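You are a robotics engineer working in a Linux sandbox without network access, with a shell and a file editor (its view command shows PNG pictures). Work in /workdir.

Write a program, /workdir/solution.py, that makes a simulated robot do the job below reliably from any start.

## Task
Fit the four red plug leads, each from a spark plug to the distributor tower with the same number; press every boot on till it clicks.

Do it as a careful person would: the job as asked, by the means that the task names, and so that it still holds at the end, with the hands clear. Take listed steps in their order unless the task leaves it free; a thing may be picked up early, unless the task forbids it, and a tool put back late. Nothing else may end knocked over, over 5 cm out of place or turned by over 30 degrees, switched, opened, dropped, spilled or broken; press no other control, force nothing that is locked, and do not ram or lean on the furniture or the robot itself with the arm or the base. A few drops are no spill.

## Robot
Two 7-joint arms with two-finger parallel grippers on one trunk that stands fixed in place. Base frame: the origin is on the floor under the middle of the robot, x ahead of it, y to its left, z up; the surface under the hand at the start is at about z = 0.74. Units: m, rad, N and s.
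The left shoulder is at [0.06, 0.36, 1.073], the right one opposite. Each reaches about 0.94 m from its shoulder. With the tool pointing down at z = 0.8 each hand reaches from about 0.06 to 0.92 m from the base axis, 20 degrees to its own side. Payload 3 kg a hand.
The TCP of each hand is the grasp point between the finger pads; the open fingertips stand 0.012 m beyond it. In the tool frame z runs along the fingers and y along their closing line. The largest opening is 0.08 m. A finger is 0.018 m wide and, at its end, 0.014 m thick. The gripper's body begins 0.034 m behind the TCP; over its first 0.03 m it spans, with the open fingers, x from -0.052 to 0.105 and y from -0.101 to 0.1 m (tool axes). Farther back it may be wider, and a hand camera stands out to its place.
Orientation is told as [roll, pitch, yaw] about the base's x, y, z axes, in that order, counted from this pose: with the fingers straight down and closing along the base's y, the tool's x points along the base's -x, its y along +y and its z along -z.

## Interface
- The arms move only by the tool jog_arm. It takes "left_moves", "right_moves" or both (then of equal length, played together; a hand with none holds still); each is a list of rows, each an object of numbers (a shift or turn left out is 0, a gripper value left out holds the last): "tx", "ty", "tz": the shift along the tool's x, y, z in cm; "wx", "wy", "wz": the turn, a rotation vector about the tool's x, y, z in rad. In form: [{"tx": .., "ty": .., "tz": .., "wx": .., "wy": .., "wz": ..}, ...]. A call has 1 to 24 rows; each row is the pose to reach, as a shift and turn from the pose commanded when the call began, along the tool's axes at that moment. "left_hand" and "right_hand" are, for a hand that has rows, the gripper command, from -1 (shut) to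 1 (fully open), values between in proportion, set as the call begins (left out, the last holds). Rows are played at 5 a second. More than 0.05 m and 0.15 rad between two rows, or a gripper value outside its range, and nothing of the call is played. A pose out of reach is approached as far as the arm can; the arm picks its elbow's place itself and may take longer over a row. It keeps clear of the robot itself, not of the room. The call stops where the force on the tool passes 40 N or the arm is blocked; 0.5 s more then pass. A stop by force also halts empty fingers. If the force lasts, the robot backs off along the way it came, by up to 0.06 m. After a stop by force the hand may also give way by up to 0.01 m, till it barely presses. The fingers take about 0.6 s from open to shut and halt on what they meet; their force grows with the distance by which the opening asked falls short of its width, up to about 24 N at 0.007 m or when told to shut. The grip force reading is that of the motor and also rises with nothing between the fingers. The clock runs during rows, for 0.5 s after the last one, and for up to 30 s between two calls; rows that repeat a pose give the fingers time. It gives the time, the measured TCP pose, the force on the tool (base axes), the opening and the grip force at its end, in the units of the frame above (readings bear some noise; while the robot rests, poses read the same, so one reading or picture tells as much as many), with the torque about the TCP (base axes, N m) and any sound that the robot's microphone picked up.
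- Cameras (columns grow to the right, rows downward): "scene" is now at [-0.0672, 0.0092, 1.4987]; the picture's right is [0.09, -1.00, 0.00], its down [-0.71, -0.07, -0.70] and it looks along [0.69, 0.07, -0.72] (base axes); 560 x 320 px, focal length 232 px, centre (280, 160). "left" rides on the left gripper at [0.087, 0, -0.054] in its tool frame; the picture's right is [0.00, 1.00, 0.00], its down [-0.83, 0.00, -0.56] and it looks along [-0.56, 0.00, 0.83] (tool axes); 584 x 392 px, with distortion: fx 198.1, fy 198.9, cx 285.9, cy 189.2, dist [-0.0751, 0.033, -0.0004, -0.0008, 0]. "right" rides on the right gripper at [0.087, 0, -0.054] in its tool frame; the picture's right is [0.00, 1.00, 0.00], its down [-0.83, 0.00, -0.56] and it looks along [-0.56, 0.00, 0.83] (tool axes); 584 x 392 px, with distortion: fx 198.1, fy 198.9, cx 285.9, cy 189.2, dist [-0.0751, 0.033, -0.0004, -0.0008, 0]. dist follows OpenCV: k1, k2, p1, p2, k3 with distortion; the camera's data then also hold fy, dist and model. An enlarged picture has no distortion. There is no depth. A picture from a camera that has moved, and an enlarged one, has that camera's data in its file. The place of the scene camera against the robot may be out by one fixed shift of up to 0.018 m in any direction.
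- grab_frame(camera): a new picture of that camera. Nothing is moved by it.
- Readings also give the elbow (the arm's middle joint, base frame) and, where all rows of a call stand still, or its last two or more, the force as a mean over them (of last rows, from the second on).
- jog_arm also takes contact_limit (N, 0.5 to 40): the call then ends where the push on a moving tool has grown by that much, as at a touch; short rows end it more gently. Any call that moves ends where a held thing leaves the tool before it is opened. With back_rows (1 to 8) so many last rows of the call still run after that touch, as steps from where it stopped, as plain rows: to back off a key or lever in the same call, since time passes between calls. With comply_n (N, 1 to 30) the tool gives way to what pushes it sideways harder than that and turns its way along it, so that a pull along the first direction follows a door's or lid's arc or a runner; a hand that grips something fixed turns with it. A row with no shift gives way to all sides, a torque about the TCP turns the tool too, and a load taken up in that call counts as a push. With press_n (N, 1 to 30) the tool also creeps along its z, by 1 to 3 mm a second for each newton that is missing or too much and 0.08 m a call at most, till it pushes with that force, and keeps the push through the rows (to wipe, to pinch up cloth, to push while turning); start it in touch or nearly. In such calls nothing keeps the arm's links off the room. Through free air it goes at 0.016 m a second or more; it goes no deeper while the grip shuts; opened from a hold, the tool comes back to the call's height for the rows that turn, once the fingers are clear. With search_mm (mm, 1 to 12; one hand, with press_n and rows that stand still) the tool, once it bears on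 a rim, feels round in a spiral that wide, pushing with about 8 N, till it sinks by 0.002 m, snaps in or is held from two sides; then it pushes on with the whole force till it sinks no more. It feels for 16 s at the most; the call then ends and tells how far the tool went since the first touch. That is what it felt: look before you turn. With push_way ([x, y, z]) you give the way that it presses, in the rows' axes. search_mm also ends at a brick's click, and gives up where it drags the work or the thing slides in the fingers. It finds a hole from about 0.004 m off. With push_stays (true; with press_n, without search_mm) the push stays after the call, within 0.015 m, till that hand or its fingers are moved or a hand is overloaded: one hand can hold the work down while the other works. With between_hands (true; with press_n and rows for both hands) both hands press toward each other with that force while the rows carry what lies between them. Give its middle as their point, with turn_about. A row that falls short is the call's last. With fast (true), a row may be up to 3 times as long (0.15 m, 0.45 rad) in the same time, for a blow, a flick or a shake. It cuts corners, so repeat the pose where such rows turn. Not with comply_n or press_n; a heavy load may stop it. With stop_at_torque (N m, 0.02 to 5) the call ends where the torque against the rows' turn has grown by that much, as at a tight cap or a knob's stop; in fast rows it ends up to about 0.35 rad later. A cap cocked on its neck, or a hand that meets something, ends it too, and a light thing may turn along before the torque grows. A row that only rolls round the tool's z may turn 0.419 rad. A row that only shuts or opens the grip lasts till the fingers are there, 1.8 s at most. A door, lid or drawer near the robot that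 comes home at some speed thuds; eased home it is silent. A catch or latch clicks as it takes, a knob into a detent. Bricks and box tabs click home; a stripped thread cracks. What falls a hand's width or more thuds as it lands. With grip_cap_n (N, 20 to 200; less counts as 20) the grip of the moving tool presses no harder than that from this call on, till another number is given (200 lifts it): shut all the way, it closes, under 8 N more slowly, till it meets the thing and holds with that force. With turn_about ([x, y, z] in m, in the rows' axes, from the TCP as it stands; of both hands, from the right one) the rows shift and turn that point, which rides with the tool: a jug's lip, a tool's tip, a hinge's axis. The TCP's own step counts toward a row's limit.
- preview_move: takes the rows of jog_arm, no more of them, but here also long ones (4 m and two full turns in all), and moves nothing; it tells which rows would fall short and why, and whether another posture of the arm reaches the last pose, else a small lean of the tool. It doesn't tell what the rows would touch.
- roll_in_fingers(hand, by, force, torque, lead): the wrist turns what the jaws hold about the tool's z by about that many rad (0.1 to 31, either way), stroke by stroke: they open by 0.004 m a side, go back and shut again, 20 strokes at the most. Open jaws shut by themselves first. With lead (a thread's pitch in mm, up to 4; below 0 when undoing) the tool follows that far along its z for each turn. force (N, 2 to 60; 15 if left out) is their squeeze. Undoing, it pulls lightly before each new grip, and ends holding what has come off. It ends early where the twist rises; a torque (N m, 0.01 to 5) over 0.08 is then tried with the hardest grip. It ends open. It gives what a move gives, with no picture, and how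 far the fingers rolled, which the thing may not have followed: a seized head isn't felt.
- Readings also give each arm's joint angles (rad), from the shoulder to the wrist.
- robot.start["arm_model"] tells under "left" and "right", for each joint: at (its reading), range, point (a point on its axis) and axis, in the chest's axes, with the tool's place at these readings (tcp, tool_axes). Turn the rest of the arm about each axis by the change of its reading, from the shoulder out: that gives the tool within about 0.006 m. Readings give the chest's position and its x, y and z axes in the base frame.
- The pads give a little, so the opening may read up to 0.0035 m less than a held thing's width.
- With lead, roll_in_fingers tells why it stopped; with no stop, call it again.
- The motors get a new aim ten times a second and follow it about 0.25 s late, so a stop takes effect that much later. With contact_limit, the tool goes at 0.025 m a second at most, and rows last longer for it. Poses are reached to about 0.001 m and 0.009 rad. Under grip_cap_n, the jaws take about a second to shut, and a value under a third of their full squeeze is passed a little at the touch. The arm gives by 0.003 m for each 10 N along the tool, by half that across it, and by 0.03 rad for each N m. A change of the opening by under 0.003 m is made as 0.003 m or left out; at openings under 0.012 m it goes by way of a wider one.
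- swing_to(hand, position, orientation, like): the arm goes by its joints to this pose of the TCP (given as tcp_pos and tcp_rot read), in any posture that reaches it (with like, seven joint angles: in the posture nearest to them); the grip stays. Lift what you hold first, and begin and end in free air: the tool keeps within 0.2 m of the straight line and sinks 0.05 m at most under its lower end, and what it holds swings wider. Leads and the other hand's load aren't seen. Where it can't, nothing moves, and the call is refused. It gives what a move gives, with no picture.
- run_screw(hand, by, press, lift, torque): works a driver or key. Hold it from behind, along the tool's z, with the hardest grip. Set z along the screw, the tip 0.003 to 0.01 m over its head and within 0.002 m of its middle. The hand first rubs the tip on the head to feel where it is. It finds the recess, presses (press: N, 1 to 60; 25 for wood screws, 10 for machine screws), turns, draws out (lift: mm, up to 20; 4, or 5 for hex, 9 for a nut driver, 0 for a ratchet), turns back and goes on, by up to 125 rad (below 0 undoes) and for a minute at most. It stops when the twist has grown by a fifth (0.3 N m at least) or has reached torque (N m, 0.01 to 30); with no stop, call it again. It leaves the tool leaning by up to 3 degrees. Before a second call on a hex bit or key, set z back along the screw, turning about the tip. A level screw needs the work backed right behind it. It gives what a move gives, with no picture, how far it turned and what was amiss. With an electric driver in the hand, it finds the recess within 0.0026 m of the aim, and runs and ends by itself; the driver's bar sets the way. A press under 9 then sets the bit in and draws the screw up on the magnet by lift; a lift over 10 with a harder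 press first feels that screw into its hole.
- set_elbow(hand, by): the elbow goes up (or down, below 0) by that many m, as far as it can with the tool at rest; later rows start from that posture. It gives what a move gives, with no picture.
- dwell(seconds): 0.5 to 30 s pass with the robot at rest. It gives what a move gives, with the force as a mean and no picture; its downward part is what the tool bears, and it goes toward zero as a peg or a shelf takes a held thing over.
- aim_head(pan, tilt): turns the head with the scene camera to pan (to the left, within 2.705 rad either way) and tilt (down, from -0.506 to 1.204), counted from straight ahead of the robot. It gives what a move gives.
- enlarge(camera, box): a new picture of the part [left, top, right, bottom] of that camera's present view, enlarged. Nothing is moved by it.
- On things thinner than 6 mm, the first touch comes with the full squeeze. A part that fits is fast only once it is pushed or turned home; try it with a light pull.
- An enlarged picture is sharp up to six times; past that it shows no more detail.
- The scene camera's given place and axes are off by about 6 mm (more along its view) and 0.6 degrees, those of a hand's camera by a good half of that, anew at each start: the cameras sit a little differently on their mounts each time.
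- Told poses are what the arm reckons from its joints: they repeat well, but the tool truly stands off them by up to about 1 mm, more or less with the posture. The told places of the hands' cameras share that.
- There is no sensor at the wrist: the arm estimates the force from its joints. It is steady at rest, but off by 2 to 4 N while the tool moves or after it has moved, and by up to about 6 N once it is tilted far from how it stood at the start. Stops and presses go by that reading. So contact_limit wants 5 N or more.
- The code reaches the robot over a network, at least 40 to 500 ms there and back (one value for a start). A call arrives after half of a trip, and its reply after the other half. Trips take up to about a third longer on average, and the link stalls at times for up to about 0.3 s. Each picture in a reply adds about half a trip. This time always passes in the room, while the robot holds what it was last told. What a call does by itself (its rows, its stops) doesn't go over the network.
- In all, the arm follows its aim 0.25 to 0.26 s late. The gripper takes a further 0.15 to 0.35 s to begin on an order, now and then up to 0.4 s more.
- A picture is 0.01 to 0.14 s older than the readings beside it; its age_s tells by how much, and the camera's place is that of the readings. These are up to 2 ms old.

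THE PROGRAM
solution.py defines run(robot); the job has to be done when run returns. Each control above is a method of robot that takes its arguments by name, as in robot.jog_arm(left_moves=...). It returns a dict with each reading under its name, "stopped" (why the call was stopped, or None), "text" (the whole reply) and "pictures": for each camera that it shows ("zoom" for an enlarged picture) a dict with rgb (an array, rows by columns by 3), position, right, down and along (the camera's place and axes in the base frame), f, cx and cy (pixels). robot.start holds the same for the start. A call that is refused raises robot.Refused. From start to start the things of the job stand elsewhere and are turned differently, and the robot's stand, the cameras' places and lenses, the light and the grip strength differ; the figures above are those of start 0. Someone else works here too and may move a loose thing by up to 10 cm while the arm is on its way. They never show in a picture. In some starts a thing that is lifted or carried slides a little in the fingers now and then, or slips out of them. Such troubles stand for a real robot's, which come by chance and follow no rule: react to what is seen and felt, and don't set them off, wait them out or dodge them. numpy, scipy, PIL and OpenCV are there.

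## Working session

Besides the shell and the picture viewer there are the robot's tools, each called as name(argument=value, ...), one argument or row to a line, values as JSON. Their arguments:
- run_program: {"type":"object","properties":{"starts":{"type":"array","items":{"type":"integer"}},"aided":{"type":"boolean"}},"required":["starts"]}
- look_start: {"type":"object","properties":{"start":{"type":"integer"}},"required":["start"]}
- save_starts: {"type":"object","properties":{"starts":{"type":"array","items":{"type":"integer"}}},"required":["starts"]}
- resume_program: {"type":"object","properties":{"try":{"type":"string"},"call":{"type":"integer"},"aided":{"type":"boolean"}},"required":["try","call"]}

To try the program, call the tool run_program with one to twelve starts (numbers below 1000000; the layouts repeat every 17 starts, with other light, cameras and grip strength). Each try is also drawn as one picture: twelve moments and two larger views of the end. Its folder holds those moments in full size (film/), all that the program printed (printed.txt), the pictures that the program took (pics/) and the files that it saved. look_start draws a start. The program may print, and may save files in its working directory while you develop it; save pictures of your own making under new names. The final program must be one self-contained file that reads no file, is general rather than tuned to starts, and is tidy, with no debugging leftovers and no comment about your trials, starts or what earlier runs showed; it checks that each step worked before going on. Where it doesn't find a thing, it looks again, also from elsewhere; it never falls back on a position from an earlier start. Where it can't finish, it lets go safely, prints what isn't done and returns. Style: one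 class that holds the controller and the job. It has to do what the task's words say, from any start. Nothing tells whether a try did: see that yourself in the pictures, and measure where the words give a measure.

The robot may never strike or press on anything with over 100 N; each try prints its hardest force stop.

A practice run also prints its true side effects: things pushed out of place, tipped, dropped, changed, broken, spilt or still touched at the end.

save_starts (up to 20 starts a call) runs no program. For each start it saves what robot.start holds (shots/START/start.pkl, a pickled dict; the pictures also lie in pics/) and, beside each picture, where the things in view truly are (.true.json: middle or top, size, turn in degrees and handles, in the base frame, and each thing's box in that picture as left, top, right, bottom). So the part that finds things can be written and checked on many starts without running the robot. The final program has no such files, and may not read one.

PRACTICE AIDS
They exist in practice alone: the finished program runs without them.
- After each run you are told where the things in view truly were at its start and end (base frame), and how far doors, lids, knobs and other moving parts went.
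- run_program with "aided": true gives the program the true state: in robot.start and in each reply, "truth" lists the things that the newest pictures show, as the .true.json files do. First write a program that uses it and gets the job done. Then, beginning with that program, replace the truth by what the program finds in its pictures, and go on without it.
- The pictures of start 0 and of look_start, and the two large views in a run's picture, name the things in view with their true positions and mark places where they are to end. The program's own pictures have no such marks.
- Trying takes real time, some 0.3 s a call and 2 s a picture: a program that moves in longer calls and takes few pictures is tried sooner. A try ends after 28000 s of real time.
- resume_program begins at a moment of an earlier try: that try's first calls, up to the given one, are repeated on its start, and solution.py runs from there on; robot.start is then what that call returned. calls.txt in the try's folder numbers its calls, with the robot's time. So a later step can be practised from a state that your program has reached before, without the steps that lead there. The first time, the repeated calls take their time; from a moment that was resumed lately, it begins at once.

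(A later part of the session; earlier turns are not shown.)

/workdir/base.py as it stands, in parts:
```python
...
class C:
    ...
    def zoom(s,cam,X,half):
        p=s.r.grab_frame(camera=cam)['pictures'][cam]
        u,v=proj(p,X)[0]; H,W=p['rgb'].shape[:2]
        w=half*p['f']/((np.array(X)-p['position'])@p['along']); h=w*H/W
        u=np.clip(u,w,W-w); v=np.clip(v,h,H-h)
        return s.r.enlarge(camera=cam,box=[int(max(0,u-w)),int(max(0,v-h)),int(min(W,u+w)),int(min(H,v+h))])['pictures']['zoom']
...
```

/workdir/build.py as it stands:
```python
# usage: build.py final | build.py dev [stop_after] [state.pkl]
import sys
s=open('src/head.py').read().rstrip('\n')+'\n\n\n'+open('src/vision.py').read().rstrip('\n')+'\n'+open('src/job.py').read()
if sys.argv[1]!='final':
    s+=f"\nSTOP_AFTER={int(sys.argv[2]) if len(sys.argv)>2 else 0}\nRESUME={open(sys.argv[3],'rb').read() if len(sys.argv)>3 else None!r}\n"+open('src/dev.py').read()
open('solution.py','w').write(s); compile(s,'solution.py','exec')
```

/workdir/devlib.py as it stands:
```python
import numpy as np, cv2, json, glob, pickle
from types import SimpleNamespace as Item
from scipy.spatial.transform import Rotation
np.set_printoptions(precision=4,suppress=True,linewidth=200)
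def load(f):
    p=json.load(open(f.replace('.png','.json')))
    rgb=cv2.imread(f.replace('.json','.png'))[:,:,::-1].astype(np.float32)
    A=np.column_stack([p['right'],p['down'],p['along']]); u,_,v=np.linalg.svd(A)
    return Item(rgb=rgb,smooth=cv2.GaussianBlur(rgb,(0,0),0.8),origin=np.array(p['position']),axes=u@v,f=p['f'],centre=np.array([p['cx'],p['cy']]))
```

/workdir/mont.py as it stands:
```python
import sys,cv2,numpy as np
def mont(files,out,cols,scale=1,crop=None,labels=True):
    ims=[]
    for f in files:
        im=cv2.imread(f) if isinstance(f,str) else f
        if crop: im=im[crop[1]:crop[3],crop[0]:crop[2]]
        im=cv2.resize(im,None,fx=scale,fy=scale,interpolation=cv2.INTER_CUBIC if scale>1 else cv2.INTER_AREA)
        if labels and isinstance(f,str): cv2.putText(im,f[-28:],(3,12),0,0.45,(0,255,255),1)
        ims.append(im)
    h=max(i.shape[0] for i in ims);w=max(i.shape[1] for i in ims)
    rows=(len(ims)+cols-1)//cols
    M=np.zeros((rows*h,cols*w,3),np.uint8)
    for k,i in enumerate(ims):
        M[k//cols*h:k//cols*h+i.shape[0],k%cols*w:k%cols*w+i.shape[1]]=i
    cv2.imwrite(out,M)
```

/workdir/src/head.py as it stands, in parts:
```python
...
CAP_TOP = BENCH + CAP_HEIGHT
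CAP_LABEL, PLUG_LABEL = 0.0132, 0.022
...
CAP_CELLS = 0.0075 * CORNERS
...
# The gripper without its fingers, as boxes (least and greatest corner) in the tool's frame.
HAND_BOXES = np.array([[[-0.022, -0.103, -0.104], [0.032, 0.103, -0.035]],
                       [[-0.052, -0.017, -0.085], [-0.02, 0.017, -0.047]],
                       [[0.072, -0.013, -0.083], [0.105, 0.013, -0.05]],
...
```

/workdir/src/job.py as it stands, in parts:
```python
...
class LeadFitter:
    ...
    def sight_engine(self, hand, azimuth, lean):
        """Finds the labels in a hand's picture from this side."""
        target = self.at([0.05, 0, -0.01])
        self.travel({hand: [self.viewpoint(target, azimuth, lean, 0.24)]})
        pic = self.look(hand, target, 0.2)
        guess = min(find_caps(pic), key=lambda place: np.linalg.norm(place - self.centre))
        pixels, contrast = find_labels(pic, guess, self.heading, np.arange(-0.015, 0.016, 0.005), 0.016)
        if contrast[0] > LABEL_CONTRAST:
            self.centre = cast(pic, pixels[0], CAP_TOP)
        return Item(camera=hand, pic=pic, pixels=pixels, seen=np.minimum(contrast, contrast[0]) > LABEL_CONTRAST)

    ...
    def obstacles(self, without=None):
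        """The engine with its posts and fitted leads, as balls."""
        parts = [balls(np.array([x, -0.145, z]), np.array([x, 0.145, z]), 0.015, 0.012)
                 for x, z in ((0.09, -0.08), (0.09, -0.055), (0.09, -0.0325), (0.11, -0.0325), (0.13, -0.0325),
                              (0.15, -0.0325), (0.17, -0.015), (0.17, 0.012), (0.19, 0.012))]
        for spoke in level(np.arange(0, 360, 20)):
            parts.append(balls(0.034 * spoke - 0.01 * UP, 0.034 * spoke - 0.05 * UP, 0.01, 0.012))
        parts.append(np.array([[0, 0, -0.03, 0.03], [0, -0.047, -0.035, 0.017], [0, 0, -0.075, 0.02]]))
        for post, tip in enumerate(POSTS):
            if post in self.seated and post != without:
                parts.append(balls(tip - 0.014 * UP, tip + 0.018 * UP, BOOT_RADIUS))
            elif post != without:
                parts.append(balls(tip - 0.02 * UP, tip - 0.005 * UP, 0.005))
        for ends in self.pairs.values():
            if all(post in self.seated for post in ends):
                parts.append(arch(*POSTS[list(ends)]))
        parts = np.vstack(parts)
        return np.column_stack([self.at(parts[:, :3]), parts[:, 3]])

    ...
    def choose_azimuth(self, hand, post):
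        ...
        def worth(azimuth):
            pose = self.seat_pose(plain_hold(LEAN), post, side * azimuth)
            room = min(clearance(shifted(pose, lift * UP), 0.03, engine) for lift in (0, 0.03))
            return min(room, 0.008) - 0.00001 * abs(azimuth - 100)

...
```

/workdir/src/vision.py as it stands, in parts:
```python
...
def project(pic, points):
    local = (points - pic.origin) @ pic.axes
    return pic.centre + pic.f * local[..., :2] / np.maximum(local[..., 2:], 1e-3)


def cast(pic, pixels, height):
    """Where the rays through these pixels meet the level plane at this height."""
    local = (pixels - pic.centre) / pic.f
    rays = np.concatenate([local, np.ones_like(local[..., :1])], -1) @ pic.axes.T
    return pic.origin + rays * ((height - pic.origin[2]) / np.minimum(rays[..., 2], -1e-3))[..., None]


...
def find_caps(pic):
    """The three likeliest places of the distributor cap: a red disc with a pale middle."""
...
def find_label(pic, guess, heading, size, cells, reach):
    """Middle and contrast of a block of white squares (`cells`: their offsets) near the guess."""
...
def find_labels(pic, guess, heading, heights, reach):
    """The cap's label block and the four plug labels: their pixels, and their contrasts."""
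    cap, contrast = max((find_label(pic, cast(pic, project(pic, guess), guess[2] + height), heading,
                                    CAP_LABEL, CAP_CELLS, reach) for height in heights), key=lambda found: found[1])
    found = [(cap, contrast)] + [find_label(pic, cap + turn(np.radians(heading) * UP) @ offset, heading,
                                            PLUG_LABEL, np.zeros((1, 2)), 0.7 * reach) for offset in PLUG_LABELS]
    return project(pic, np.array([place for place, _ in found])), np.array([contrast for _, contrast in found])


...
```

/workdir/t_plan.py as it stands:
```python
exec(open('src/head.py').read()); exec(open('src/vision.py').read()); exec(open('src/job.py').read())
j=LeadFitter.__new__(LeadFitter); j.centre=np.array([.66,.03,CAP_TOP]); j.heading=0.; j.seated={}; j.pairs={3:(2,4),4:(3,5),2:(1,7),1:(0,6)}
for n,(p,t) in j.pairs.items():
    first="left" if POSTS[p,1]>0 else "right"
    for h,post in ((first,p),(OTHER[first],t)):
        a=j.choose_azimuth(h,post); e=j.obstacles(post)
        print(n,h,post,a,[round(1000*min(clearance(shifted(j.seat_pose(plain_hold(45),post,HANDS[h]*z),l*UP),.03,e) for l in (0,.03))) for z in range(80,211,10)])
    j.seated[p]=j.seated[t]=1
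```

View /workdir/v/a.png

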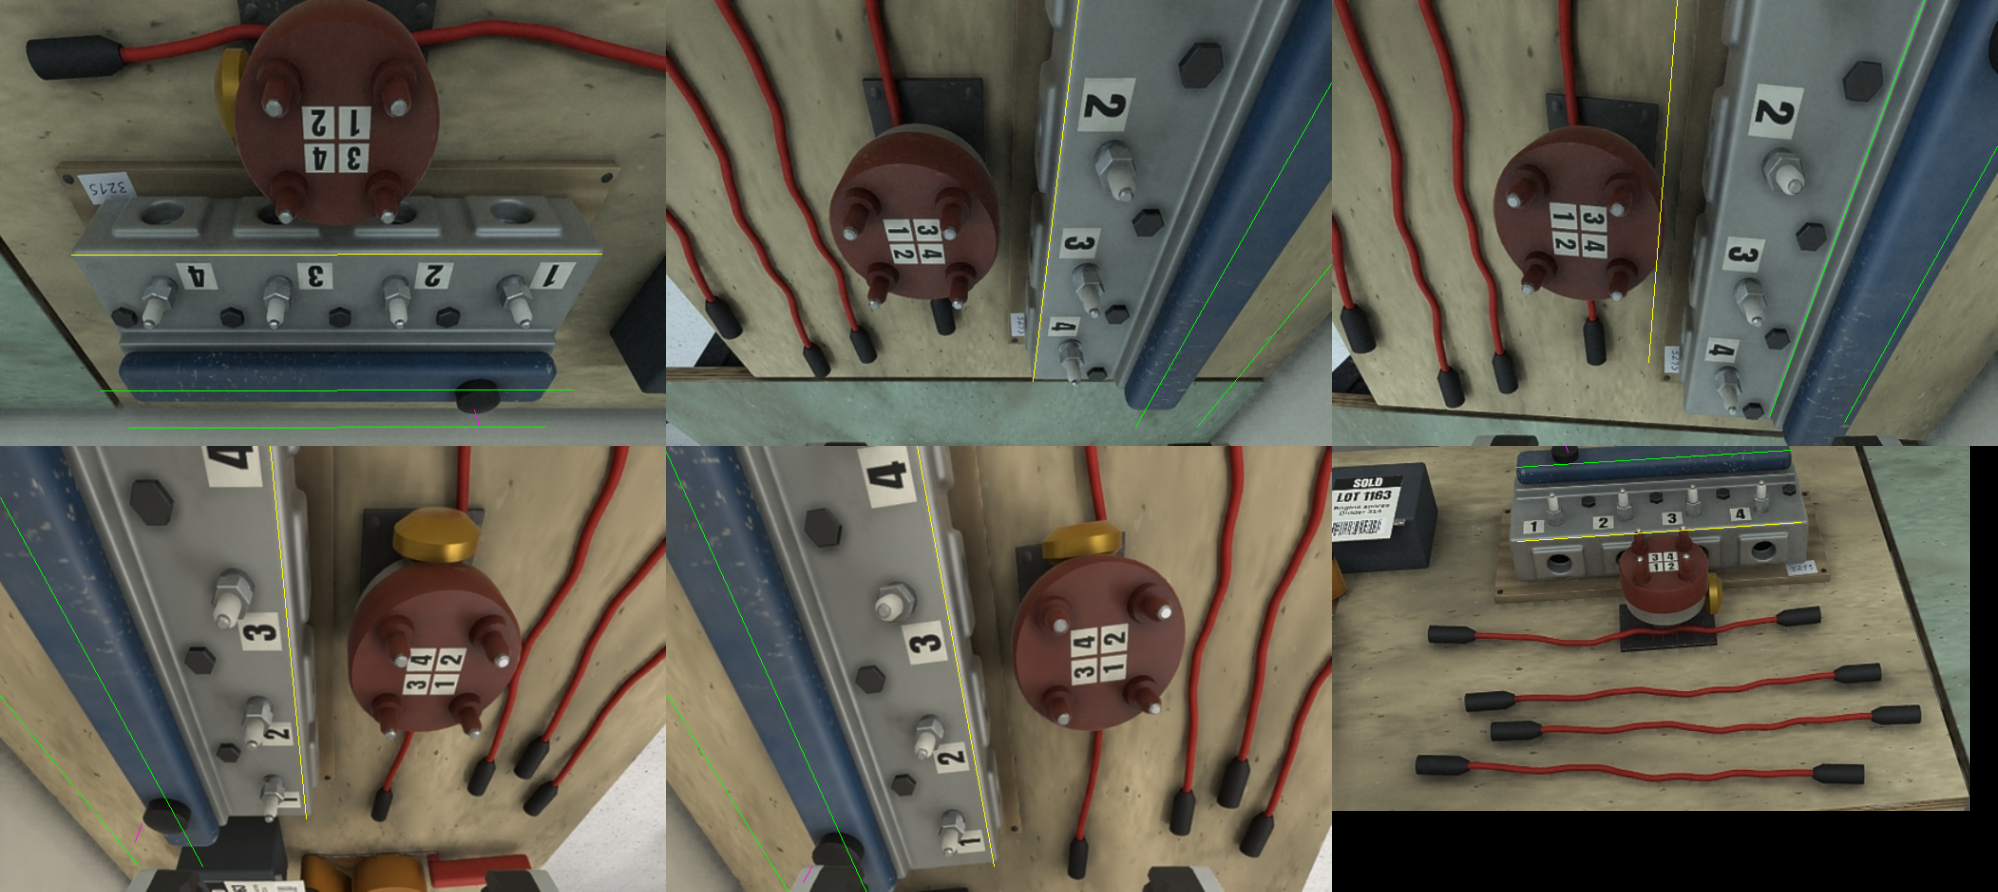

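```bash
cd /workdir; cat > t_tri.py <<'E'
from devlib import *
exec(open('src/head.py').read()); exec(open('src/vision.py').read())
from mont import mont
fs=sorted(glob.glob('runs/008_start2/pics/*zoom.png'))
P={}
for k in (1,3,8,9):
    p=load(fs[k]); g=find_caps(p)[0]
    px,c=find_labels(p,g,0,np.arange(-.015,.016,.005),.016); D=cast(p,px[0],CAP_TOP); p.origin=p.origin-D; P[k]=p
def tri(obs):
    from scipy.optimize import least_squares
    r=least_squares(lambda X:np.concatenate([project(P[k],X)-np.array(uv)/1.14 for k,uv in obs]),[.18,.1,0]); print(r.x,r.fun)
tri([(1,(477,399)),(8,(166,818-446)),(9,(836-666,855-446))])
for k,uvs in ((1,[(300,352),(300,400),(300,343)]),(3,[(1200-666,250),(1290-666,250)]),(8,[(105,650-446),(20,650-446)])):
    for uv in uvs:
        print(k,uv,[np.round(cast(P[k],np.array(uv)/1.14,z)[0],3) for z in (-.01,0,.01,.02,.03)])
E
python3 t_tri.py
```

```text
[0.164  0.0962 0.0252] [-1.9008 -2.6535 -1.1711  1.0219  0.3845  1.8901]
1 (300, 352) [np.float64(0.158), np.float64(0.146), np.float64(0.134), np.float64(0.122), np.float64(0.11)]
1 (300, 400) [np.float64(0.223), np.float64(0.207), np.float64(0.192), np.float64(0.177), np.float64(0.161)]
1 (300, 343) [np.float64(0.148), np.float64(0.136), np.float64(0.125), np.float64(0.113), np.float64(0.102)]
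3 (534, 250) [np.float64(0.161), np.float64(0.155), np.float64(0.149), np.float64(0.142), np.float64(0.136)]
3 (624, 250) [np.float64(0.214), np.float64(0.204), np.float64(0.195), np.float64(0.186), np.float64(0.177)]
8 (105, 204) [np.float64(0.17), np.float64(0.164), np.float64(0.157), np.float64(0.151), np.float64(0.144)]
8 (20, 204) [np.float64(0.214), np.float64(0.205), np.float64(0.196), np.float64(0.187), np.float64(0.178)]
```

```bash
cd /workdir; python3 - <<'E'
s=open('src/head.py').read()
s=s.replace('''HAND_BOXES = np.array([[[-0.022, -0.103, -0.104], [0.032, 0.103, -0.035]],
''','''HAND_BOXES = np.array([[[-0.02, -0.103, -0.05], [0.022, 0.103, -0.035]],
                       [[-0.022, -0.103, -0.104], [0.032, 0.103, -0.05]],
''')
open('src/head.py','w').write(s)
s=open('src/job.py').read()
s=s.replace('''(0.15, -0.0325), (0.17, -0.015), (0.17, 0.012), (0.19, 0.012))]''','''(0.16, -0.02), (0.16, -0.001), (0.18, -0.001))]''')
s=s.replace('''[0, 0, -0.075, 0.02]]))''','''[0, 0, -0.075, 0.02],
                               [0.166, 0.097, 0.008, 0.019]]))''')
s=s.replace('''        guess = min(find_caps(pic), key=lambda place: np.linalg.norm(place - self.centre))
        pixels, contrast = find_labels(pic, guess, self.heading, np.arange(-0.015, 0.016, 0.005), 0.016)
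''','''        guess, _ = find_label(pic, self.centre, self.heading, CAP_LABEL, CAP_CELLS, 0.06)
        pixels, contrast = find_labels(pic, guess, self.heading, np.arange(-0.015, 0.016, 0.005), 0.012)
''')
open('src/job.py','w').write(s)
E
python3 t_plan.py; cat > t_lab.py <<'E'
from devlib import *
import time
exec(open('src/head.py').read()); exec(open('src/vision.py').read())
for st,D in ((2,[.74,-.02]),(6,[.69,.07]),(12,[.68,0])):
  for f in sorted(glob.glob(f'runs/008_start{st}/pics/*zoom.png'))[1:]:
    p=load(f); t=time.time()
    g,c0=find_label(p,np.r_[D,CAP_TOP],0,CAP_LABEL,CAP_CELLS,.06)
    px,c=find_labels(p,g,0,np.arange(-.015,.016,.005),.012); print(st,g,round(c0,2),np.round(c,2),round(time.time()-t,2))
E
python3 t_lab.py; python3 build.py dev 45
```

```text
3 right 2 -110 [4, 5, 5, 9, 13, 9, 8, 10, 9, 1, -11, -11, -13, -12]
3 left 4 100 [12, 12, 9, 5, 5, 8, 12, 15, 13, 12, 12, 9, 5, 5]
4 right 3 -100 [15, 16, 17, 19, 21, 23, 25, 25, 11, 11, 5, -7, -16, -23]
4 left 5 210 [-28, -28, -27, -26, -23, -20, -19, -14, -9, -2, 2, 5, 6, 9]
2 left 1 90 [4, 5, 5, -6, -16, -18, -26, -33, -36, -42, -45, -47, -48, -58]
2 right 7 -120 [-18, -8, 0, 6, 9, 12, 17, 15, 13, 12, 12, 9, 5, 5]
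1 left 0 100 [15, 16, 17, 19, 21, 23, 11, 2, -7, -18, -26, -16, -16, -33]
1 right 6 -210 [-36, -29, -27, -26, -23, -20, -18, -14, -9, -2, 2, 5, 6, 9]
2 [ 0.7109 -0.0144  0.8335] 0.75 [0.84 0.27 0.27 0.27 0.28] 0.26
2 [ 0.7152 -0.0154  0.8335] 0.68 [0.72 0.   0.24 0.21 0.19] 0.15
2 [ 0.7172 -0.0188  0.8335] 0.68 [0.76 0.   0.23 0.19 0.2 ] 0.14
2 [ 0.717  -0.0184  0.8335] 0.68 [0.77 0.   0.26 0.21 0.19] 0.13
2 [ 0.7141 -0.015   0.8335] 0.6 [0.63 0.   0.22 0.17 0.17] 0.14
2 [ 0.7094 -0.0176  0.8335] 0.83 [0.85 0.25 0.29 0.28 0.3 ] 0.14
2 [ 0.7086 -0.0214  0.8335] 0.8 [0.82 0.24 0.2  0.26 0.29] 0.13
2 [ 0.7105 -0.0229  0.8335] 0.71 [0.73 0.16 0.17 0.2  0.  ] 0.17
2 [ 0.7102 -0.022   0.8335] 0.72 [0.74 0.17 0.19 0.27 0.  ] 0.15
2 [ 0.7082 -0.0205  0.8335] 0.71 [0.72 0.2  0.2  0.25 0.27] 0.14
6 [0.6614 0.0819 0.8335] 0.37 [0.8  0.23 0.25 0.25 0.24] 0.14
6 [0.6617 0.0791 0.8335] 0.35 [0.75 0.   0.21 0.19 0.18] 0.18
6 [0.6608 0.078  0.8335] 0.33 [0.6  0.   0.21 0.19 0.2 ] 0.17
6 [0.6615 0.079  0.8335] 0.35 [0.71 0.   0.24 0.23 0.22] 0.18
6 [0.6621 0.08   0.8335] 0.32 [0.69 0.   0.25 0.21 0.18] 0.18
6 [0.6663 0.0792 0.8335] 0.69 [0.79 0.22 0.24 0.25 0.26] 0.17
6 [0.6647 0.0826 0.8335] 0.64 [0.76 0.21 0.16 0.22 0.26] 0.17
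6 [0.6625 0.0819 0.8335] 0.59 [0.66 0.14 0.16 0.18 0.26] 0.17
6 [0.6631 0.0817 0.8335] 0.65 [0.71 0.16 0.15 0.22 0.25] 0.17
6 [0.6666 0.0819 0.8335] 0.5 [0.63 0.18 0.17 0.21 0.27] 0.17
12 [ 0.7051 -0.0181  0.8335] 0.75 [0.83 0.25 0.26 0.26 0.26] 0.17
12 [ 0.7092 -0.0126  0.8335] 0.66 [0.68 0.   0.28 0.23 0.2 ] 0.17
12 [ 0.7135 -0.0137  0.8335] 0.67 [0.74 0.   0.21 0.16 0.17] 0.17
12 [ 0.7126 -0.0139  0.8335] 0.63 [0.75 0.   0.25 0.22 0.2 ] 0.19
12 [ 0.7056 -0.014   0.8335] 0.65 [0.65 0.26 0.27 0.21 0.19] 0.17
12 [ 0.708  -0.0187  0.8335] 0.28 [0.67 0.19 0.22 0.23 0.23] 0.18
12 [ 0.7073 -0.0198  0.8335] 0.26 [0.6  0.14 0.15 0.2  0.25] 0.17
12 [ 0.7072 -0.0208  0.8335] 0.23 [0.58 0.12 0.14 0.19 0.  ] 0.17
12 [ 0.7073 -0.0201  0.8335] 0.23 [0.55 0.13 0.17 0.22 0.  ] 0.17
12 [ 0.7064 -0.0197  0.8335] 0.21 [0.5  0.11 0.12 0.2  0.25] 0.17
```

```bash
cd /workdir; python3 - <<'E'
s=open('src/job.py').read()
s=s.replace('''        guess, _ = find_label(pic, self.centre, self.heading, CAP_LABEL, CAP_CELLS, 0.06)
        pixels, contrast = find_labels(pic, guess, self.heading, np.arange(-0.015, 0.016, 0.005), 0.012)
''','''        pixels, contrast = find_labels(pic, self.centre, self.heading, np.arange(-0.016, 0.017, 0.004), 0.06)
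''')
s=s.replace("min(room, 0.008) - 0.00001 * abs(azimuth - 100)","min(room, 0.008) - 0.00008 * abs(azimuth - 100)")
open('src/job.py','w').write(s)
s=open('src/vision.py').read()
s=s.replace("np.zeros((1, 2)), 0.7 * reach)","np.zeros((1, 2)), 0.009)")
open('src/vision.py','w').write(s)
E
python3 t_plan.py | cut -c1-20; python3 build.py dev 50
```

```text
3 right 2 -110 [4, 5
3 left 4 100 [12, 12
4 right 3 -100 [15, 
4 left 5 210 [-28, -
2 left 1 100 [4, 5, 
2 right 7 -120 [-18,
1 left 0 100 [15, 16
1 right 6 -210 [-36,
```

run_program(
  starts=[5,13],
)

```text
start 5: the program ran to its end; ended at 110 s after 60 calls; force stops 1, the hardest at 40 N; side effects: none; picture: runs/009_start5/film.png
truly, at the start (base frame, m): plug lead middle [0.533, -0.005, 0.745]; lead boot middle [0.534, 0.182, 0.749], turned 0.0 degrees; lead boot middle [0.531, -0.192, 0.749], turned 179.0 degrees; plug lead middle [0.574, -0.012, 0.745]; lead boot middle [0.574, 0.175, 0.749], turned 0.0 degrees; lead boot middle [0.574, -0.199, 0.749], turned 179.0 degrees; plug lead middle [0.611, -0.024, 0.745]; lead boot middle [0.611, 0.163, 0.749], turned 0.0 degrees; lead boot middle [0.611, -0.211, 0.749], turned 179.0 degrees; plug lead middle [0.662, 0.014, 0.745]; lead boot middle [0.69, 0.199, 0.749], turned -12.0 degrees; lead boot middle [0.65, -0.172, 0.749], turned 178.0 degrees; sold label middle [0.858, 0.31, 0.815], turned -90.0 degrees; red tape gun middle [0.652, 0.374, 0.769], turned 10.0 degrees; label feeder middle [0.884, 0.31, 0.777], turned -90.0 degrees; caliper pad middle [0.617, -0.545, 0.78], turned -90.0 degrees
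truly, at the end (base frame, m): plug lead middle [0.777, -0.023, 0.959]; lead boot middle [0.734, 0.003, 0.863], turned -99.0 degrees; lead boot middle [0.813, -0.058, 0.856], turned -106.0 degrees; plug lead middle [0.576, -0.022, 0.745]; lead boot middle [0.581, 0.165, 0.749], turned 1.0 degrees; lead boot middle [0.574, -0.209, 0.75], turned 177.0 degrees; plug lead middle [0.611, -0.024, 0.745]; lead boot middle [0.611, 0.163, 0.749], turned 1.0 degrees; lead boot middle [0.611, -0.211, 0.749], turned 179.0 degrees; plug lead middle [0.662, 0.014, 0.745]; lead boot middle [0.69, 0.199, 0.749], turned -12.0 degrees; lead boot middle [0.65, -0.172, 0.749], turned 178.0 degrees; red tape gun middle [0.652, 0.374, 0.769], turned 10.0 degrees; caliper pad middle [0.617, -0.545, 0.78], turned -90.0 degrees; caliper pad middle [0.665, -0.545, 0.78], turned -90.0 degrees; sold label middle [0.858, 0.31, 0.815], turned -90.0 degrees
truly, parts that move: shipping carton right bottom flap turns from 90 (shut) to 0 (open) degrees: -0 at the start, -0 to -0 on the way, -0 at the end

start 13: the program ran to its end; ended at 94 s after 56 calls; force stops 0; side effects: ht1 a is still touched; picture: runs/009_start13/film.png
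truly, at the start (base frame, m): plug lead middle [0.516, -0.025, 0.745]; lead boot middle [0.497, 0.161, 0.749], turned 6.0 degrees; lead boot middle [0.535, -0.211, 0.749], turned -175.0 degrees; plug lead middle [0.57, 0.01, 0.745]; lead boot middle [0.566, 0.197, 0.749], turned 2.0 degrees; lead boot middle [0.574, -0.177, 0.749], turned -180.0 degrees; plug lead middle [0.697, -0.027, 0.749]; lead boot middle [0.713, 0.158, 0.75], turned -176.0 degrees; lead boot middle [0.713, -0.213, 0.75], turned -12.0 degrees; plug lead middle [0.657, 0.007, 0.745]; lead boot middle [0.657, 0.194, 0.749], turned 0.0 degrees; lead boot middle [0.656, -0.18, 0.749], turned 179.0 degrees; red tape gun middle [0.652, 0.374, 0.769], turned 10.0 degrees; caliper pad middle [0.617, -0.545, 0.78], turned -90.0 degrees; caliper pad middle [0.665, -0.545, 0.78], turned -90.0 degrees; sold label middle [0.858, 0.31, 0.815], turned -90.0 degrees
truly, at the end (base frame, m): plug lead middle [0.516, -0.025, 0.745]; lead boot middle [0.498, 0.161, 0.75], turned -112.0 degrees; lead boot middle [0.535, -0.211, 0.75], turned -50.0 degrees; plug lead middle [0.53, 0.02, 0.908]; lead boot middle [0.531, 0.137, 0.903], turned -86.0 degrees; lead boot middle [0.529, -0.072, 0.765], turned -98.0 degrees; plug lead middle [0.697, -0.027, 0.749]; lead boot middle [0.713, 0.158, 0.75], turned -176.0 degrees; lead boot middle [0.713, -0.213, 0.75], turned -12.0 degrees; plug lead middle [0.642, -0.027, 0.745]; lead boot middle [0.662, 0.158, 0.75], turned 177.0 degrees; lead boot middle [0.617, -0.213, 0.75], turned -8.0 degrees; red tape gun middle [0.652, 0.374, 0.769], turned 10.0 degrees; sold label middle [0.858, 0.31, 0.815], turned -90.0 degrees; label feeder middle [0.884, 0.31, 0.777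], turned -90.0 degrees
truly, parts that move: shipping carton right bottom flap turns from 90 (shut) to 0 (open) degrees: -0 at the start, -0 to -0 on the way, -0 at the end
Lead 3: the free boot of the lead was not found again from close by.
Lead 3: the free boot of the lead was not found again from close by.
Lead 3: the free boot of the lead was not found again from close by.
Lead 3: a pose is out of reach.
Lead 3: a pose is out of reach.
Lead 3: the free boot of the lead was not found again from close by.
```

```bash
cd /workdir; cut -c1-330 runs/009_start5/log.txt
```

```text
1 enlarge {'camera': 'scene', 'box': [164, 94, 396, 226]}
2 enlarge {'camera': 'scene', 'box': [236, 118, 329, 171]}
  ## find_engine [] -> {camera=scene seen=[ True  True  True  True  True]}  cpu 1.0
3 R 4.8 13 [0.5443, -0.2921, 1.0333] [0.0, -0.349, 1.401] F [-0.5, -0.4, -0.6] w 0.0801 q [0.1, -0.2, -0.1, 2.4, 0.4, 0.9, -1.6]  
4 L 7.2 7 [0.7265, -0.0135, 0.9918] [-0.002, -0.262, -0.002] F [1.0, -1.7, -0.6] w 0.0801 q [0.4, 0.6, 0.1, 1.4, -0.3, 0.9, 0.7]  
5 enlarge {'camera': 'left', 'box': [117, 22, 458, 250]}
  ## sight_engine [left 180 75] -> {camera=left seen=[ True  True  True  True  True]}  cpu 0.5
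6 L 11.0 13 [0.7654, 0.0203, 0.9926] [-0.003, -0.262, -1.574] F [0.5, -1.3, 0.0] w 0.0801 q [0.1, 0.9, 0.6, 1.1, -0.2, 1.1, -1.1]  
7 enlarge {'camera': 'left', 'box': [118, 22, 457, 250]}
  ## sight_engine [left 90 75] -> {camera=left seen=[ True False  True  True  True]}  cpu 0.4
8 L 14.2 10 [0.5423, 0.2554, 1.0323] [0.006, -0.351, -1.396] F [1.0, -0.1, -0.8] w 0.0801 q [-0.5, -0.2, 0.6, 2.4, 0.6, 0.9, -1.7]  
9 R 17.0 11 [0.7261, -0.0239, 0.9924] [0.0, -0.263, -0.004] F [-0.4, 0.0, 0.7] w 0.0801 q [0.6, 0.6, -0.1, 1.5, -0.1, 0.8, 0.6]  
10 enlarge {'camera': 'right', 'box': [116, 21, 458, 250]}
  ## sight_engine [right -180 75] -> {camera=right seen=[ True  True  True  True  True]}  cpu 0.3
11 R 20.8 13 [0.7578, -0.0576, 0.9918] [-0.002, -0.258, 1.574] F [-0.5, -0.6, 0.8] w 0.0801 q [0.1, 0.7, 0.3, 1.3, 0.0, 1.1, -1.2]  
12 enlarge {'camera': 'right', 'box': [116, 22, 458, 251]}
  ## sight_engine [right -90 75] -> {camera=right seen=[ True False  True  True False]}  cpu 0.4
13 R 24.8 10 [0.5404, -0.3026, 1.033] [0.002, -0.351, 1.395] F [-0.7, 0.1, 0.5] w 0.0801 q [-0.3, -0.2, 0.3, 2.4, 0.5, 0.9, -1.7]  
14 L 28.1 13 [0.738, -0.0293, 0.994] [0.005, -0.175, 0.256] F [0.0, -1.0, 1.5] w 0.0801 q [0.3, 0.8, 0.4, 1.1, -0.4, 1.2, 1.0]  
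15 enlarge {'camera': 'left', 'box': [115, 22, 457, 251]}
  ## sight_engine [left 195 80] -> {camera=left seen=[ True  True  True  True  True]}  cpu 0.4
16 L 32.7 17 [0.7786, 0.0345, 0.9884] [0.0, -0.355, -1.833] F [-1.0, -2.1, -1.0] w 0.0801 q [-0.1, 1.1, 0.9, 0.9, -0.4, 1.3, -1.3]  
17 enlarge {'camera': 'left', 'box': [117, 21, 457, 250]}
  ## sight_engine [left 75 70] -> {camera=left seen=[ True False  True  True  True]}  cpu 0.5
18 L 36.8 10 [0.542, 0.2531, 1.034] [0.002, -0.346, -1.392] F [-0.9, 1.5, 0.9] w 0.0801 q [-1.8, 0.5, 1.9, 2.4, -0.1, 0.8, -1.1]  
19 R 40.9 13 [0.7392, -0.0193, 0.9951] [-0.002, -0.174, -0.262] F [-0.5, 0.2, -0.6] w 0.0801 q [0.4, 0.7, 0.2, 1.3, -0.3, 1.0, 0.9]  
20 enlarge {'camera': 'right', 'box': [117, 22, 458, 251]}
  ## sight_engine [right -195 80] -> {camera=right seen=[ True  True  True  True  True]}  cpu 0.5
21 R 45.7 17 [0.7711, -0.0699, 0.9884] [-0.005, -0.353, 1.84] F [-0.9, -0.5, -0.1] w 0.0801 q [-0.1, 0.9, 0.7, 1.1, -0.2, 1.2, -1.4]  
22 enlarge {'camera': 'right', 'box': [116, 21, 458, 250]}
  ## sight_engine [right -75 70] -> {camera=right seen=[ True False  True  True False]}  cpu 0.4
  ## calibrate [] -> True [ 0.7109 -0.0198  0.8313] 0.07 {'scene': array([ 0.0052,  0.0088,  0.0053,  0.0051,  0.0025, -0.0123]), 'left': array([-0.0005, -0.0046, -0.0036, -0.0031, -0.0069, -0.0005]), 'right': array([-0.0006, -0.    ,  0.0051, -0.0023,  0.005 , -0.0021])} cpu 0.2
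  ## read_numbers [] -> True {3: (2, 4), 4: (3, 5), 2: (1, 7), 1: (0, 6)} cpu 0.1
== advance (2, 4) at call 22
23 R 49.5 10 [0.5401, -0.2988, 1.0318] [0.0, -0.346, 1.393] F [0.3, -0.6, -0.8] w 0.0801 q [-0.9, -0.3, 0.9, 2.4, 0.7, 1.0, -1.8]  
24 enlarge {'camera': 'scene', 'box': [208, 138, 357, 223]}
  ## survey [] -> [[{mouth=[0.6965 0.2225 0.7467] out=[ 0.2803  0.9576 -0.0673] share=1.0000} {mouth=[ 0.6513 -0.1953  0.7464] out=[ 0.0515 -0.9962 -0.07  ] share=0.8990} {mouth=[0.5364 0.2055 0.7461] out=[ 0.0794  0.993  -0.087 ] share=0.9293} {mouth=[ 0.531  -0.2162  0.7481] out=[-0.0017 -0.9999 -0.0116] share=0.8586} {mouth=[
  ## choose_grasp [] -> {boot={mouth=[ 0.531  -0.2162  0.7481] out=[-0.0017 -0.9999 -0.0116] share=0.8586} hand=right lean=45 opening=0.0270 fixed=0.0697 worth=0.0017}  cpu 0.3
25 R 53.7 12 [0.5313, -0.191, 0.8044] [-0.003, 0.775, 1.565] F [2.1, 0.0, 1.3] w 0.06 q [-1.7, -0.9, 2.2, 2.1, 0.0, 0.9, -1.0]  
26 enlarge {'camera': 'right', 'box': [149, 166, 425, 351]}
27 R 55.5 2 [0.5296, -0.1915, 0.7777] [0.009, 0.772, 1.576] F [1.1, -0.1, 0.7] w 0.027 q [-1.7, -0.9, 2.3, 2.1, 0.1, 0.9, -1.0]  
28 R 57.2 4 [0.5297, -0.1927, 0.755] [-0.004, 0.771, 1.558] F [0.1, 0.3, 2.7] w 0.0269 q [-1.8, -1.0, 2.3, 2.1, 0.1, 0.9, -1.0] stopped in row 4 (right hand): the force on the tool passed its limit at 40 N (the readings are from after the stop); the commanded pose is now the measured one ['stops so far: 1, the hardest at 40 N', 
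29 R 58.7 2 [0.5297, -0.1927, 0.755] [-0.004, 0.771, 1.558] F [-0.4, 0.4, 1.2] w 0.0184 q [-1.8, -1.0, 2.3, 2.1, 0.1, 0.9, -1.0]  ['stops so far: 1, the hardest at 40 N']
  ## take_boot [] -> None  cpu 1.2
== advance (2, 4) at call 29
30 R 62.3 15 [0.5514, -0.1552, 0.9966] [0.0, -0.78, 1.571] F [-0.8, 0.7, -2.2] w 0.0184 q [-2.0, -0.1, 2.2, 2.3, 1.1, 1.0, -2.1]  ['stops so far: 1, the hardest at 40 N']
31 enlarge {'camera': 'scene', 'box': [208, 138, 357, 223]}
  ## survey [] -> [[{mouth=[0.6968 0.2225 0.7463] out=[ 0.2902  0.9537 -0.0796] share=0.9899} {mouth=[ 0.6513 -0.1954  0.7464] out=[ 0.0438 -0.997  -0.0637] share=0.9192} {mouth=[0.6124 0.187  0.7468] out=[ 0.0377  0.9979 -0.0526] share=0.8788} {mouth=[0.5755 0.1989 0.7468] out=[ 0.0649  0.9954 -0.0704] share=1.0000} {mouth=[ 0.
  ## choose_landing [left] -> [0.5508 0.06   0.7378]  cpu 0.1
32 R 66.0 10 [0.5512, -0.1214, 0.9028] [0.0, -0.785, 1.571] F [0.3, 0.2, -1.7] w 0.0184 q [-2.1, -0.3, 2.4, 2.3, 1.4, 1.0, -2.3]  ['stops so far: 1, the hardest at 40 N']
33 enlarge {'camera': 'scene', 'box': [219, 159, 312, 212]}
  ## best_slanted [] -> {mouth=[0.57   0.0746 0.7327] out=[-0.0061  0.0928 -0.9957] share=1.0000}  cpu 0.2
34 L 69.6 7 [0.5684, 0.0944, 0.8357] [0.002, -0.084, -1.67] F [-0.5, -0.2, -1.7] w 0.06 q [-0.3, 0.6, 0.8, 2.1, -0.6, 0.6, -0.8]  ['stops so far: 1, the hardest at 40 N']
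35 enlarge {'camera': 'left', 'box': [190, 129, 395, 266]}
  ## best_slanted [] -> {mouth=[0.5675 0.0743 0.7356] out=[-0.0057  0.0922 -0.9957] share=0.6010}  cpu 0.3
36 L 72.5 7 [0.5647, 0.1104, 0.7998] [-0.002, -0.696, -1.508] F [0.3, -1.3, -0.6] w 0.06 q [-0.8, 1.0, 1.0, 2.3, -0.5, 0.2, -1.1]  ['stops so far: 1, the hardest at 40 N']
37 L 73.5 2 [0.5666, 0.0937, 0.7797] [-0.002, -0.696, -1.508] F [1.3, 1.3, -0.7] w 0.042 q [-0.7, 1.0, 0.9, 2.2, -0.5, 0.1, -1.1]  ['stops so far: 1, the hardest at 40 N']
38 L 75.4 4 [0.5669, 0.0797, 0.7628] [-0.004, -0.69, -1.506] F [2.6, 0.5, 1.6] w 0.042 q [-0.6, 1.1, 0.9, 2.2, -0.5, 0.1, -1.1] stopped in row 4 (left hand): the force on the tool changed by as much as was asked; the commanded pose now lies on the row's line, as far along as the tool got ['stops so far: 1, the hardest at 40 N', 
39 L 77.3 2 [0.5669, 0.0799, 0.763] [-0.004, -0.69, -1.506] F [2.4, 0.9, 2.2] w 0.018 q [-0.6, 1.1, 0.9, 2.2, -0.5, 0.1, -1.1]  ['stops so far: 1, the hardest at 40 N']
  ## take_far_boot [right] -> None  cpu 2.1
== advance (2, 4) at call 39
  ## choose_azimuth [right 2] -> -110  cpu 0.1
  ## choose_azimuth [left 4] -> 100  cpu 0.1
40 L 81.8 15 [0.7217, 0.0686, 0.923] [0.0, -0.789, -1.395] F [-0.6, 0.7, 2.5] w 0.018 q [-0.6, 1.1, 1.1, 1.8, -0.3, 0.5, -1.1]  ['stops so far: 1, the hardest at 40 N']
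40 R 81.8 15 [0.7904, -0.1189, 0.9152] [0.0, -0.789, 1.225] F [-0.1, -0.5, -1.2] w 0.0184 q [-2.4, -0.9, 2.4, 1.5, 1.6, 1.1, -1.9]  ['stops so far: 1, the hardest at 40 N']
41 R 83.3 4 [0.8113, -0.0649, 0.8909] [0.002, -0.787, 1.216] F [0.1, -1.7, 0.0] w 0.0184 q [-2.4, -1.0, 2.4, 1.3, 1.7, 1.0, -1.8]  ['stops so far: 1, the hardest at 40 N']
42 enlarge {'camera': 'right', 'box': [154, 160, 420, 338]}
  ## measure_hold [right] -> True {mouth=[0.0126 0.0006 0.0214] out=[0.7201 0.0033 0.6939] share=1.0000} lean 43.9 cpu 0.3
43 R 84.7 2 [0.8103, -0.0634, 0.8781] [-0.004, -0.799, 1.231] F [-0.3, -0.1, -0.3] w 0.0184 q [-2.4, -1.1, 2.4, 1.3, 1.7, 1.0, -1.8]  ['stops so far: 1, the hardest at 40 N']
44 R 86.1 4 [0.8113, -0.063, 0.8668] [0.004, -0.81, 1.22] F [0.4, 1.9, 1.5] w 0.0184 q [-2.4, -1.1, 2.4, 1.3, 1.7, 1.0, -1.8]  ['stops so far: 1, the hardest at 40 N']
45 R 87.9 6 [0.8114, -0.0625, 0.8558] [-0.002, -0.814, 1.224] F [-4.7, 1.4, 11.8] w 0.0184 q [-2.4, -1.1, 2.4, 1.3, 1.7, 1.0, -1.8]  ['heard: snap', 'stops so far: 1, the hardest at 40 N']
46 R 88.8 1 [0.8114, -0.0624, 0.8558] [0.0, -0.812, 1.221] F [-0.5, 2.0, 3.3] w 0.0184 q [-2.4, -1.1, 2.4, 1.3, 1.7, 1.0, -1.8]  ['stops so far: 1, the hardest at 40 N']
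  ## push_home [right] -> True  cpu 0.0
  ## press_on [right 2 -110] -> True  cpu 0.3
47 R 90.6 2 [0.8114, -0.0624, 0.8558] [-0.002, -0.812, 1.221] F [-0.3, 0.0, -0.4] w 0.0304 q [-2.4, -1.1, 2.4, 1.3, 1.7, 1.0, -1.8]  ['stops so far: 1, the hardest at 40 N']
48 R 91.6 2 [0.8014, -0.0906, 0.8808] [0.001, -0.806, 1.218] F [-0.5, 0.6, -0.9] w 0.0304 q [-2.3, -1.0, 2.3, 1.4, 1.7, 1.1, -1.9]  ['stops so far: 1, the hardest at 40 N']
49 R 92.7 2 [0.7784, -0.1565, 0.9013] [0.0, -0.806, 1.218] F [-1.1, 0.6, -1.5] w 0.0304 q [-2.3, -0.9, 2.3, 1.6, 1.7, 1.2, -2.0]  ['stops so far: 1, the hardest at 40 N']
50 R 95.3 10 [0.542, -0.3013, 1.0319] [0.003, -0.354, 1.398] F [-0.5, 0.0, -0.7] w 0.0304 q [-1.3, -0.5, 1.2, 2.3, 0.9, 1.2, -2.0]  ['stops so far: 1, the hardest at 40 N']
51 L 96.7 4 [0.7331, 0.0103, 0.8982] [0.012, -0.784, -1.403] F [1.3, 1.7, 1.4] w 0.018 q [-0.4, 1.1, 1.0, 1.6, -0.4, 0.4, -1.0]  ['stops so far: 1, the hardest at 40 N']
52 enlarge {'camera': 'left', 'box': [168, 170, 410, 332]}
  ## measure_hold [left] -> True {mouth=[ 0.0174 -0.0011  0.0142] out=[ 0.7741 -0.0201  0.6327] share=0.9184} lean 39.3 cpu 0.3
53 L 99.3 4 [0.735, 0.0025, 0.884] [-0.012, -0.883, -1.387] F [1.0, -1.1, 1.6] w 0.018 q [-0.4, 1.2, 1.1, 1.6, -0.3, 0.4, -1.1]  ['stops so far: 1, the hardest at 40 N']
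54 L 100.7 4 [0.7354, 0.0021, 0.8735] [0.005, -0.89, -1.402] F [2.5, -3.4, 9.6] w 0.018 q [-0.4, 1.3, 1.1, 1.6, -0.3, 0.4, -1.1]  ['stops so far: 1, the hardest at 40 N']
55 L 102.5 6 [0.735, 0.0004, 0.8613] [0.01, -0.89, -1.407] F [-0.9, -2.2, 17.1] w 0.018 q [-0.4, 1.3, 1.1, 1.6, -0.3, 0.4, -1.1]  ['heard: snap', 'stops so far: 1, the hardest at 40 N']
56 L 103.4 1 [0.735, 0.0004, 0.8612] [0.007, -0.888, -1.405] F [2.5, -4.6, 6.1] w 0.018 q [-0.4, 1.3, 1.1, 1.6, -0.3, 0.4, -1.1]  ['stops so far: 1, the hardest at 40 N']
  ## push_home [left] -> True  cpu 0.0
  ## press_on [left 4 100] -> True  cpu 0.3
57 L 105.0 2 [0.735, 0.0006, 0.8614] [0.011, -0.89, -1.407] F [0.6, 0.8, 2.6] w 0.0301 q [-0.4, 1.3, 1.1, 1.6, -0.3, 0.4, -1.1]  ['stops so far: 1, the hardest at 40 N']
58 L 106.0 2 [0.7297, 0.0336, 0.8845] [0.004, -0.888, -1.4] F [1.2, 0.5, 0.6] w 0.0301 q [-0.5, 1.2, 1.1, 1.7, -0.3, 0.4, -1.1]  ['stops so far: 1, the hardest at 40 N']
59 L 107.2 2 [0.7168, 0.1024, 0.9047] [0.002, -0.888, -1.396] F [1.1, -0.9, 0.5] w 0.0301 q [-0.7, 1.2, 1.2, 1.8, -0.3, 0.4, -1.2]  ['stops so far: 1, the hardest at 40 N']
60 L 109.7 9 [0.5406, 0.2603, 1.0308] [0.005, -0.349, -1.396] F [0.3, 0.2, 1.2] w 0.0301 q [-1.7, 0.6, 1.8, 2.4, -0.4, 0.8, -1.0]  ['stops so far: 1, the hardest at 40 N']
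  ## fit_lead [2 4] -> None  cpu 0.8
== advance (3, 5) at call 60
```

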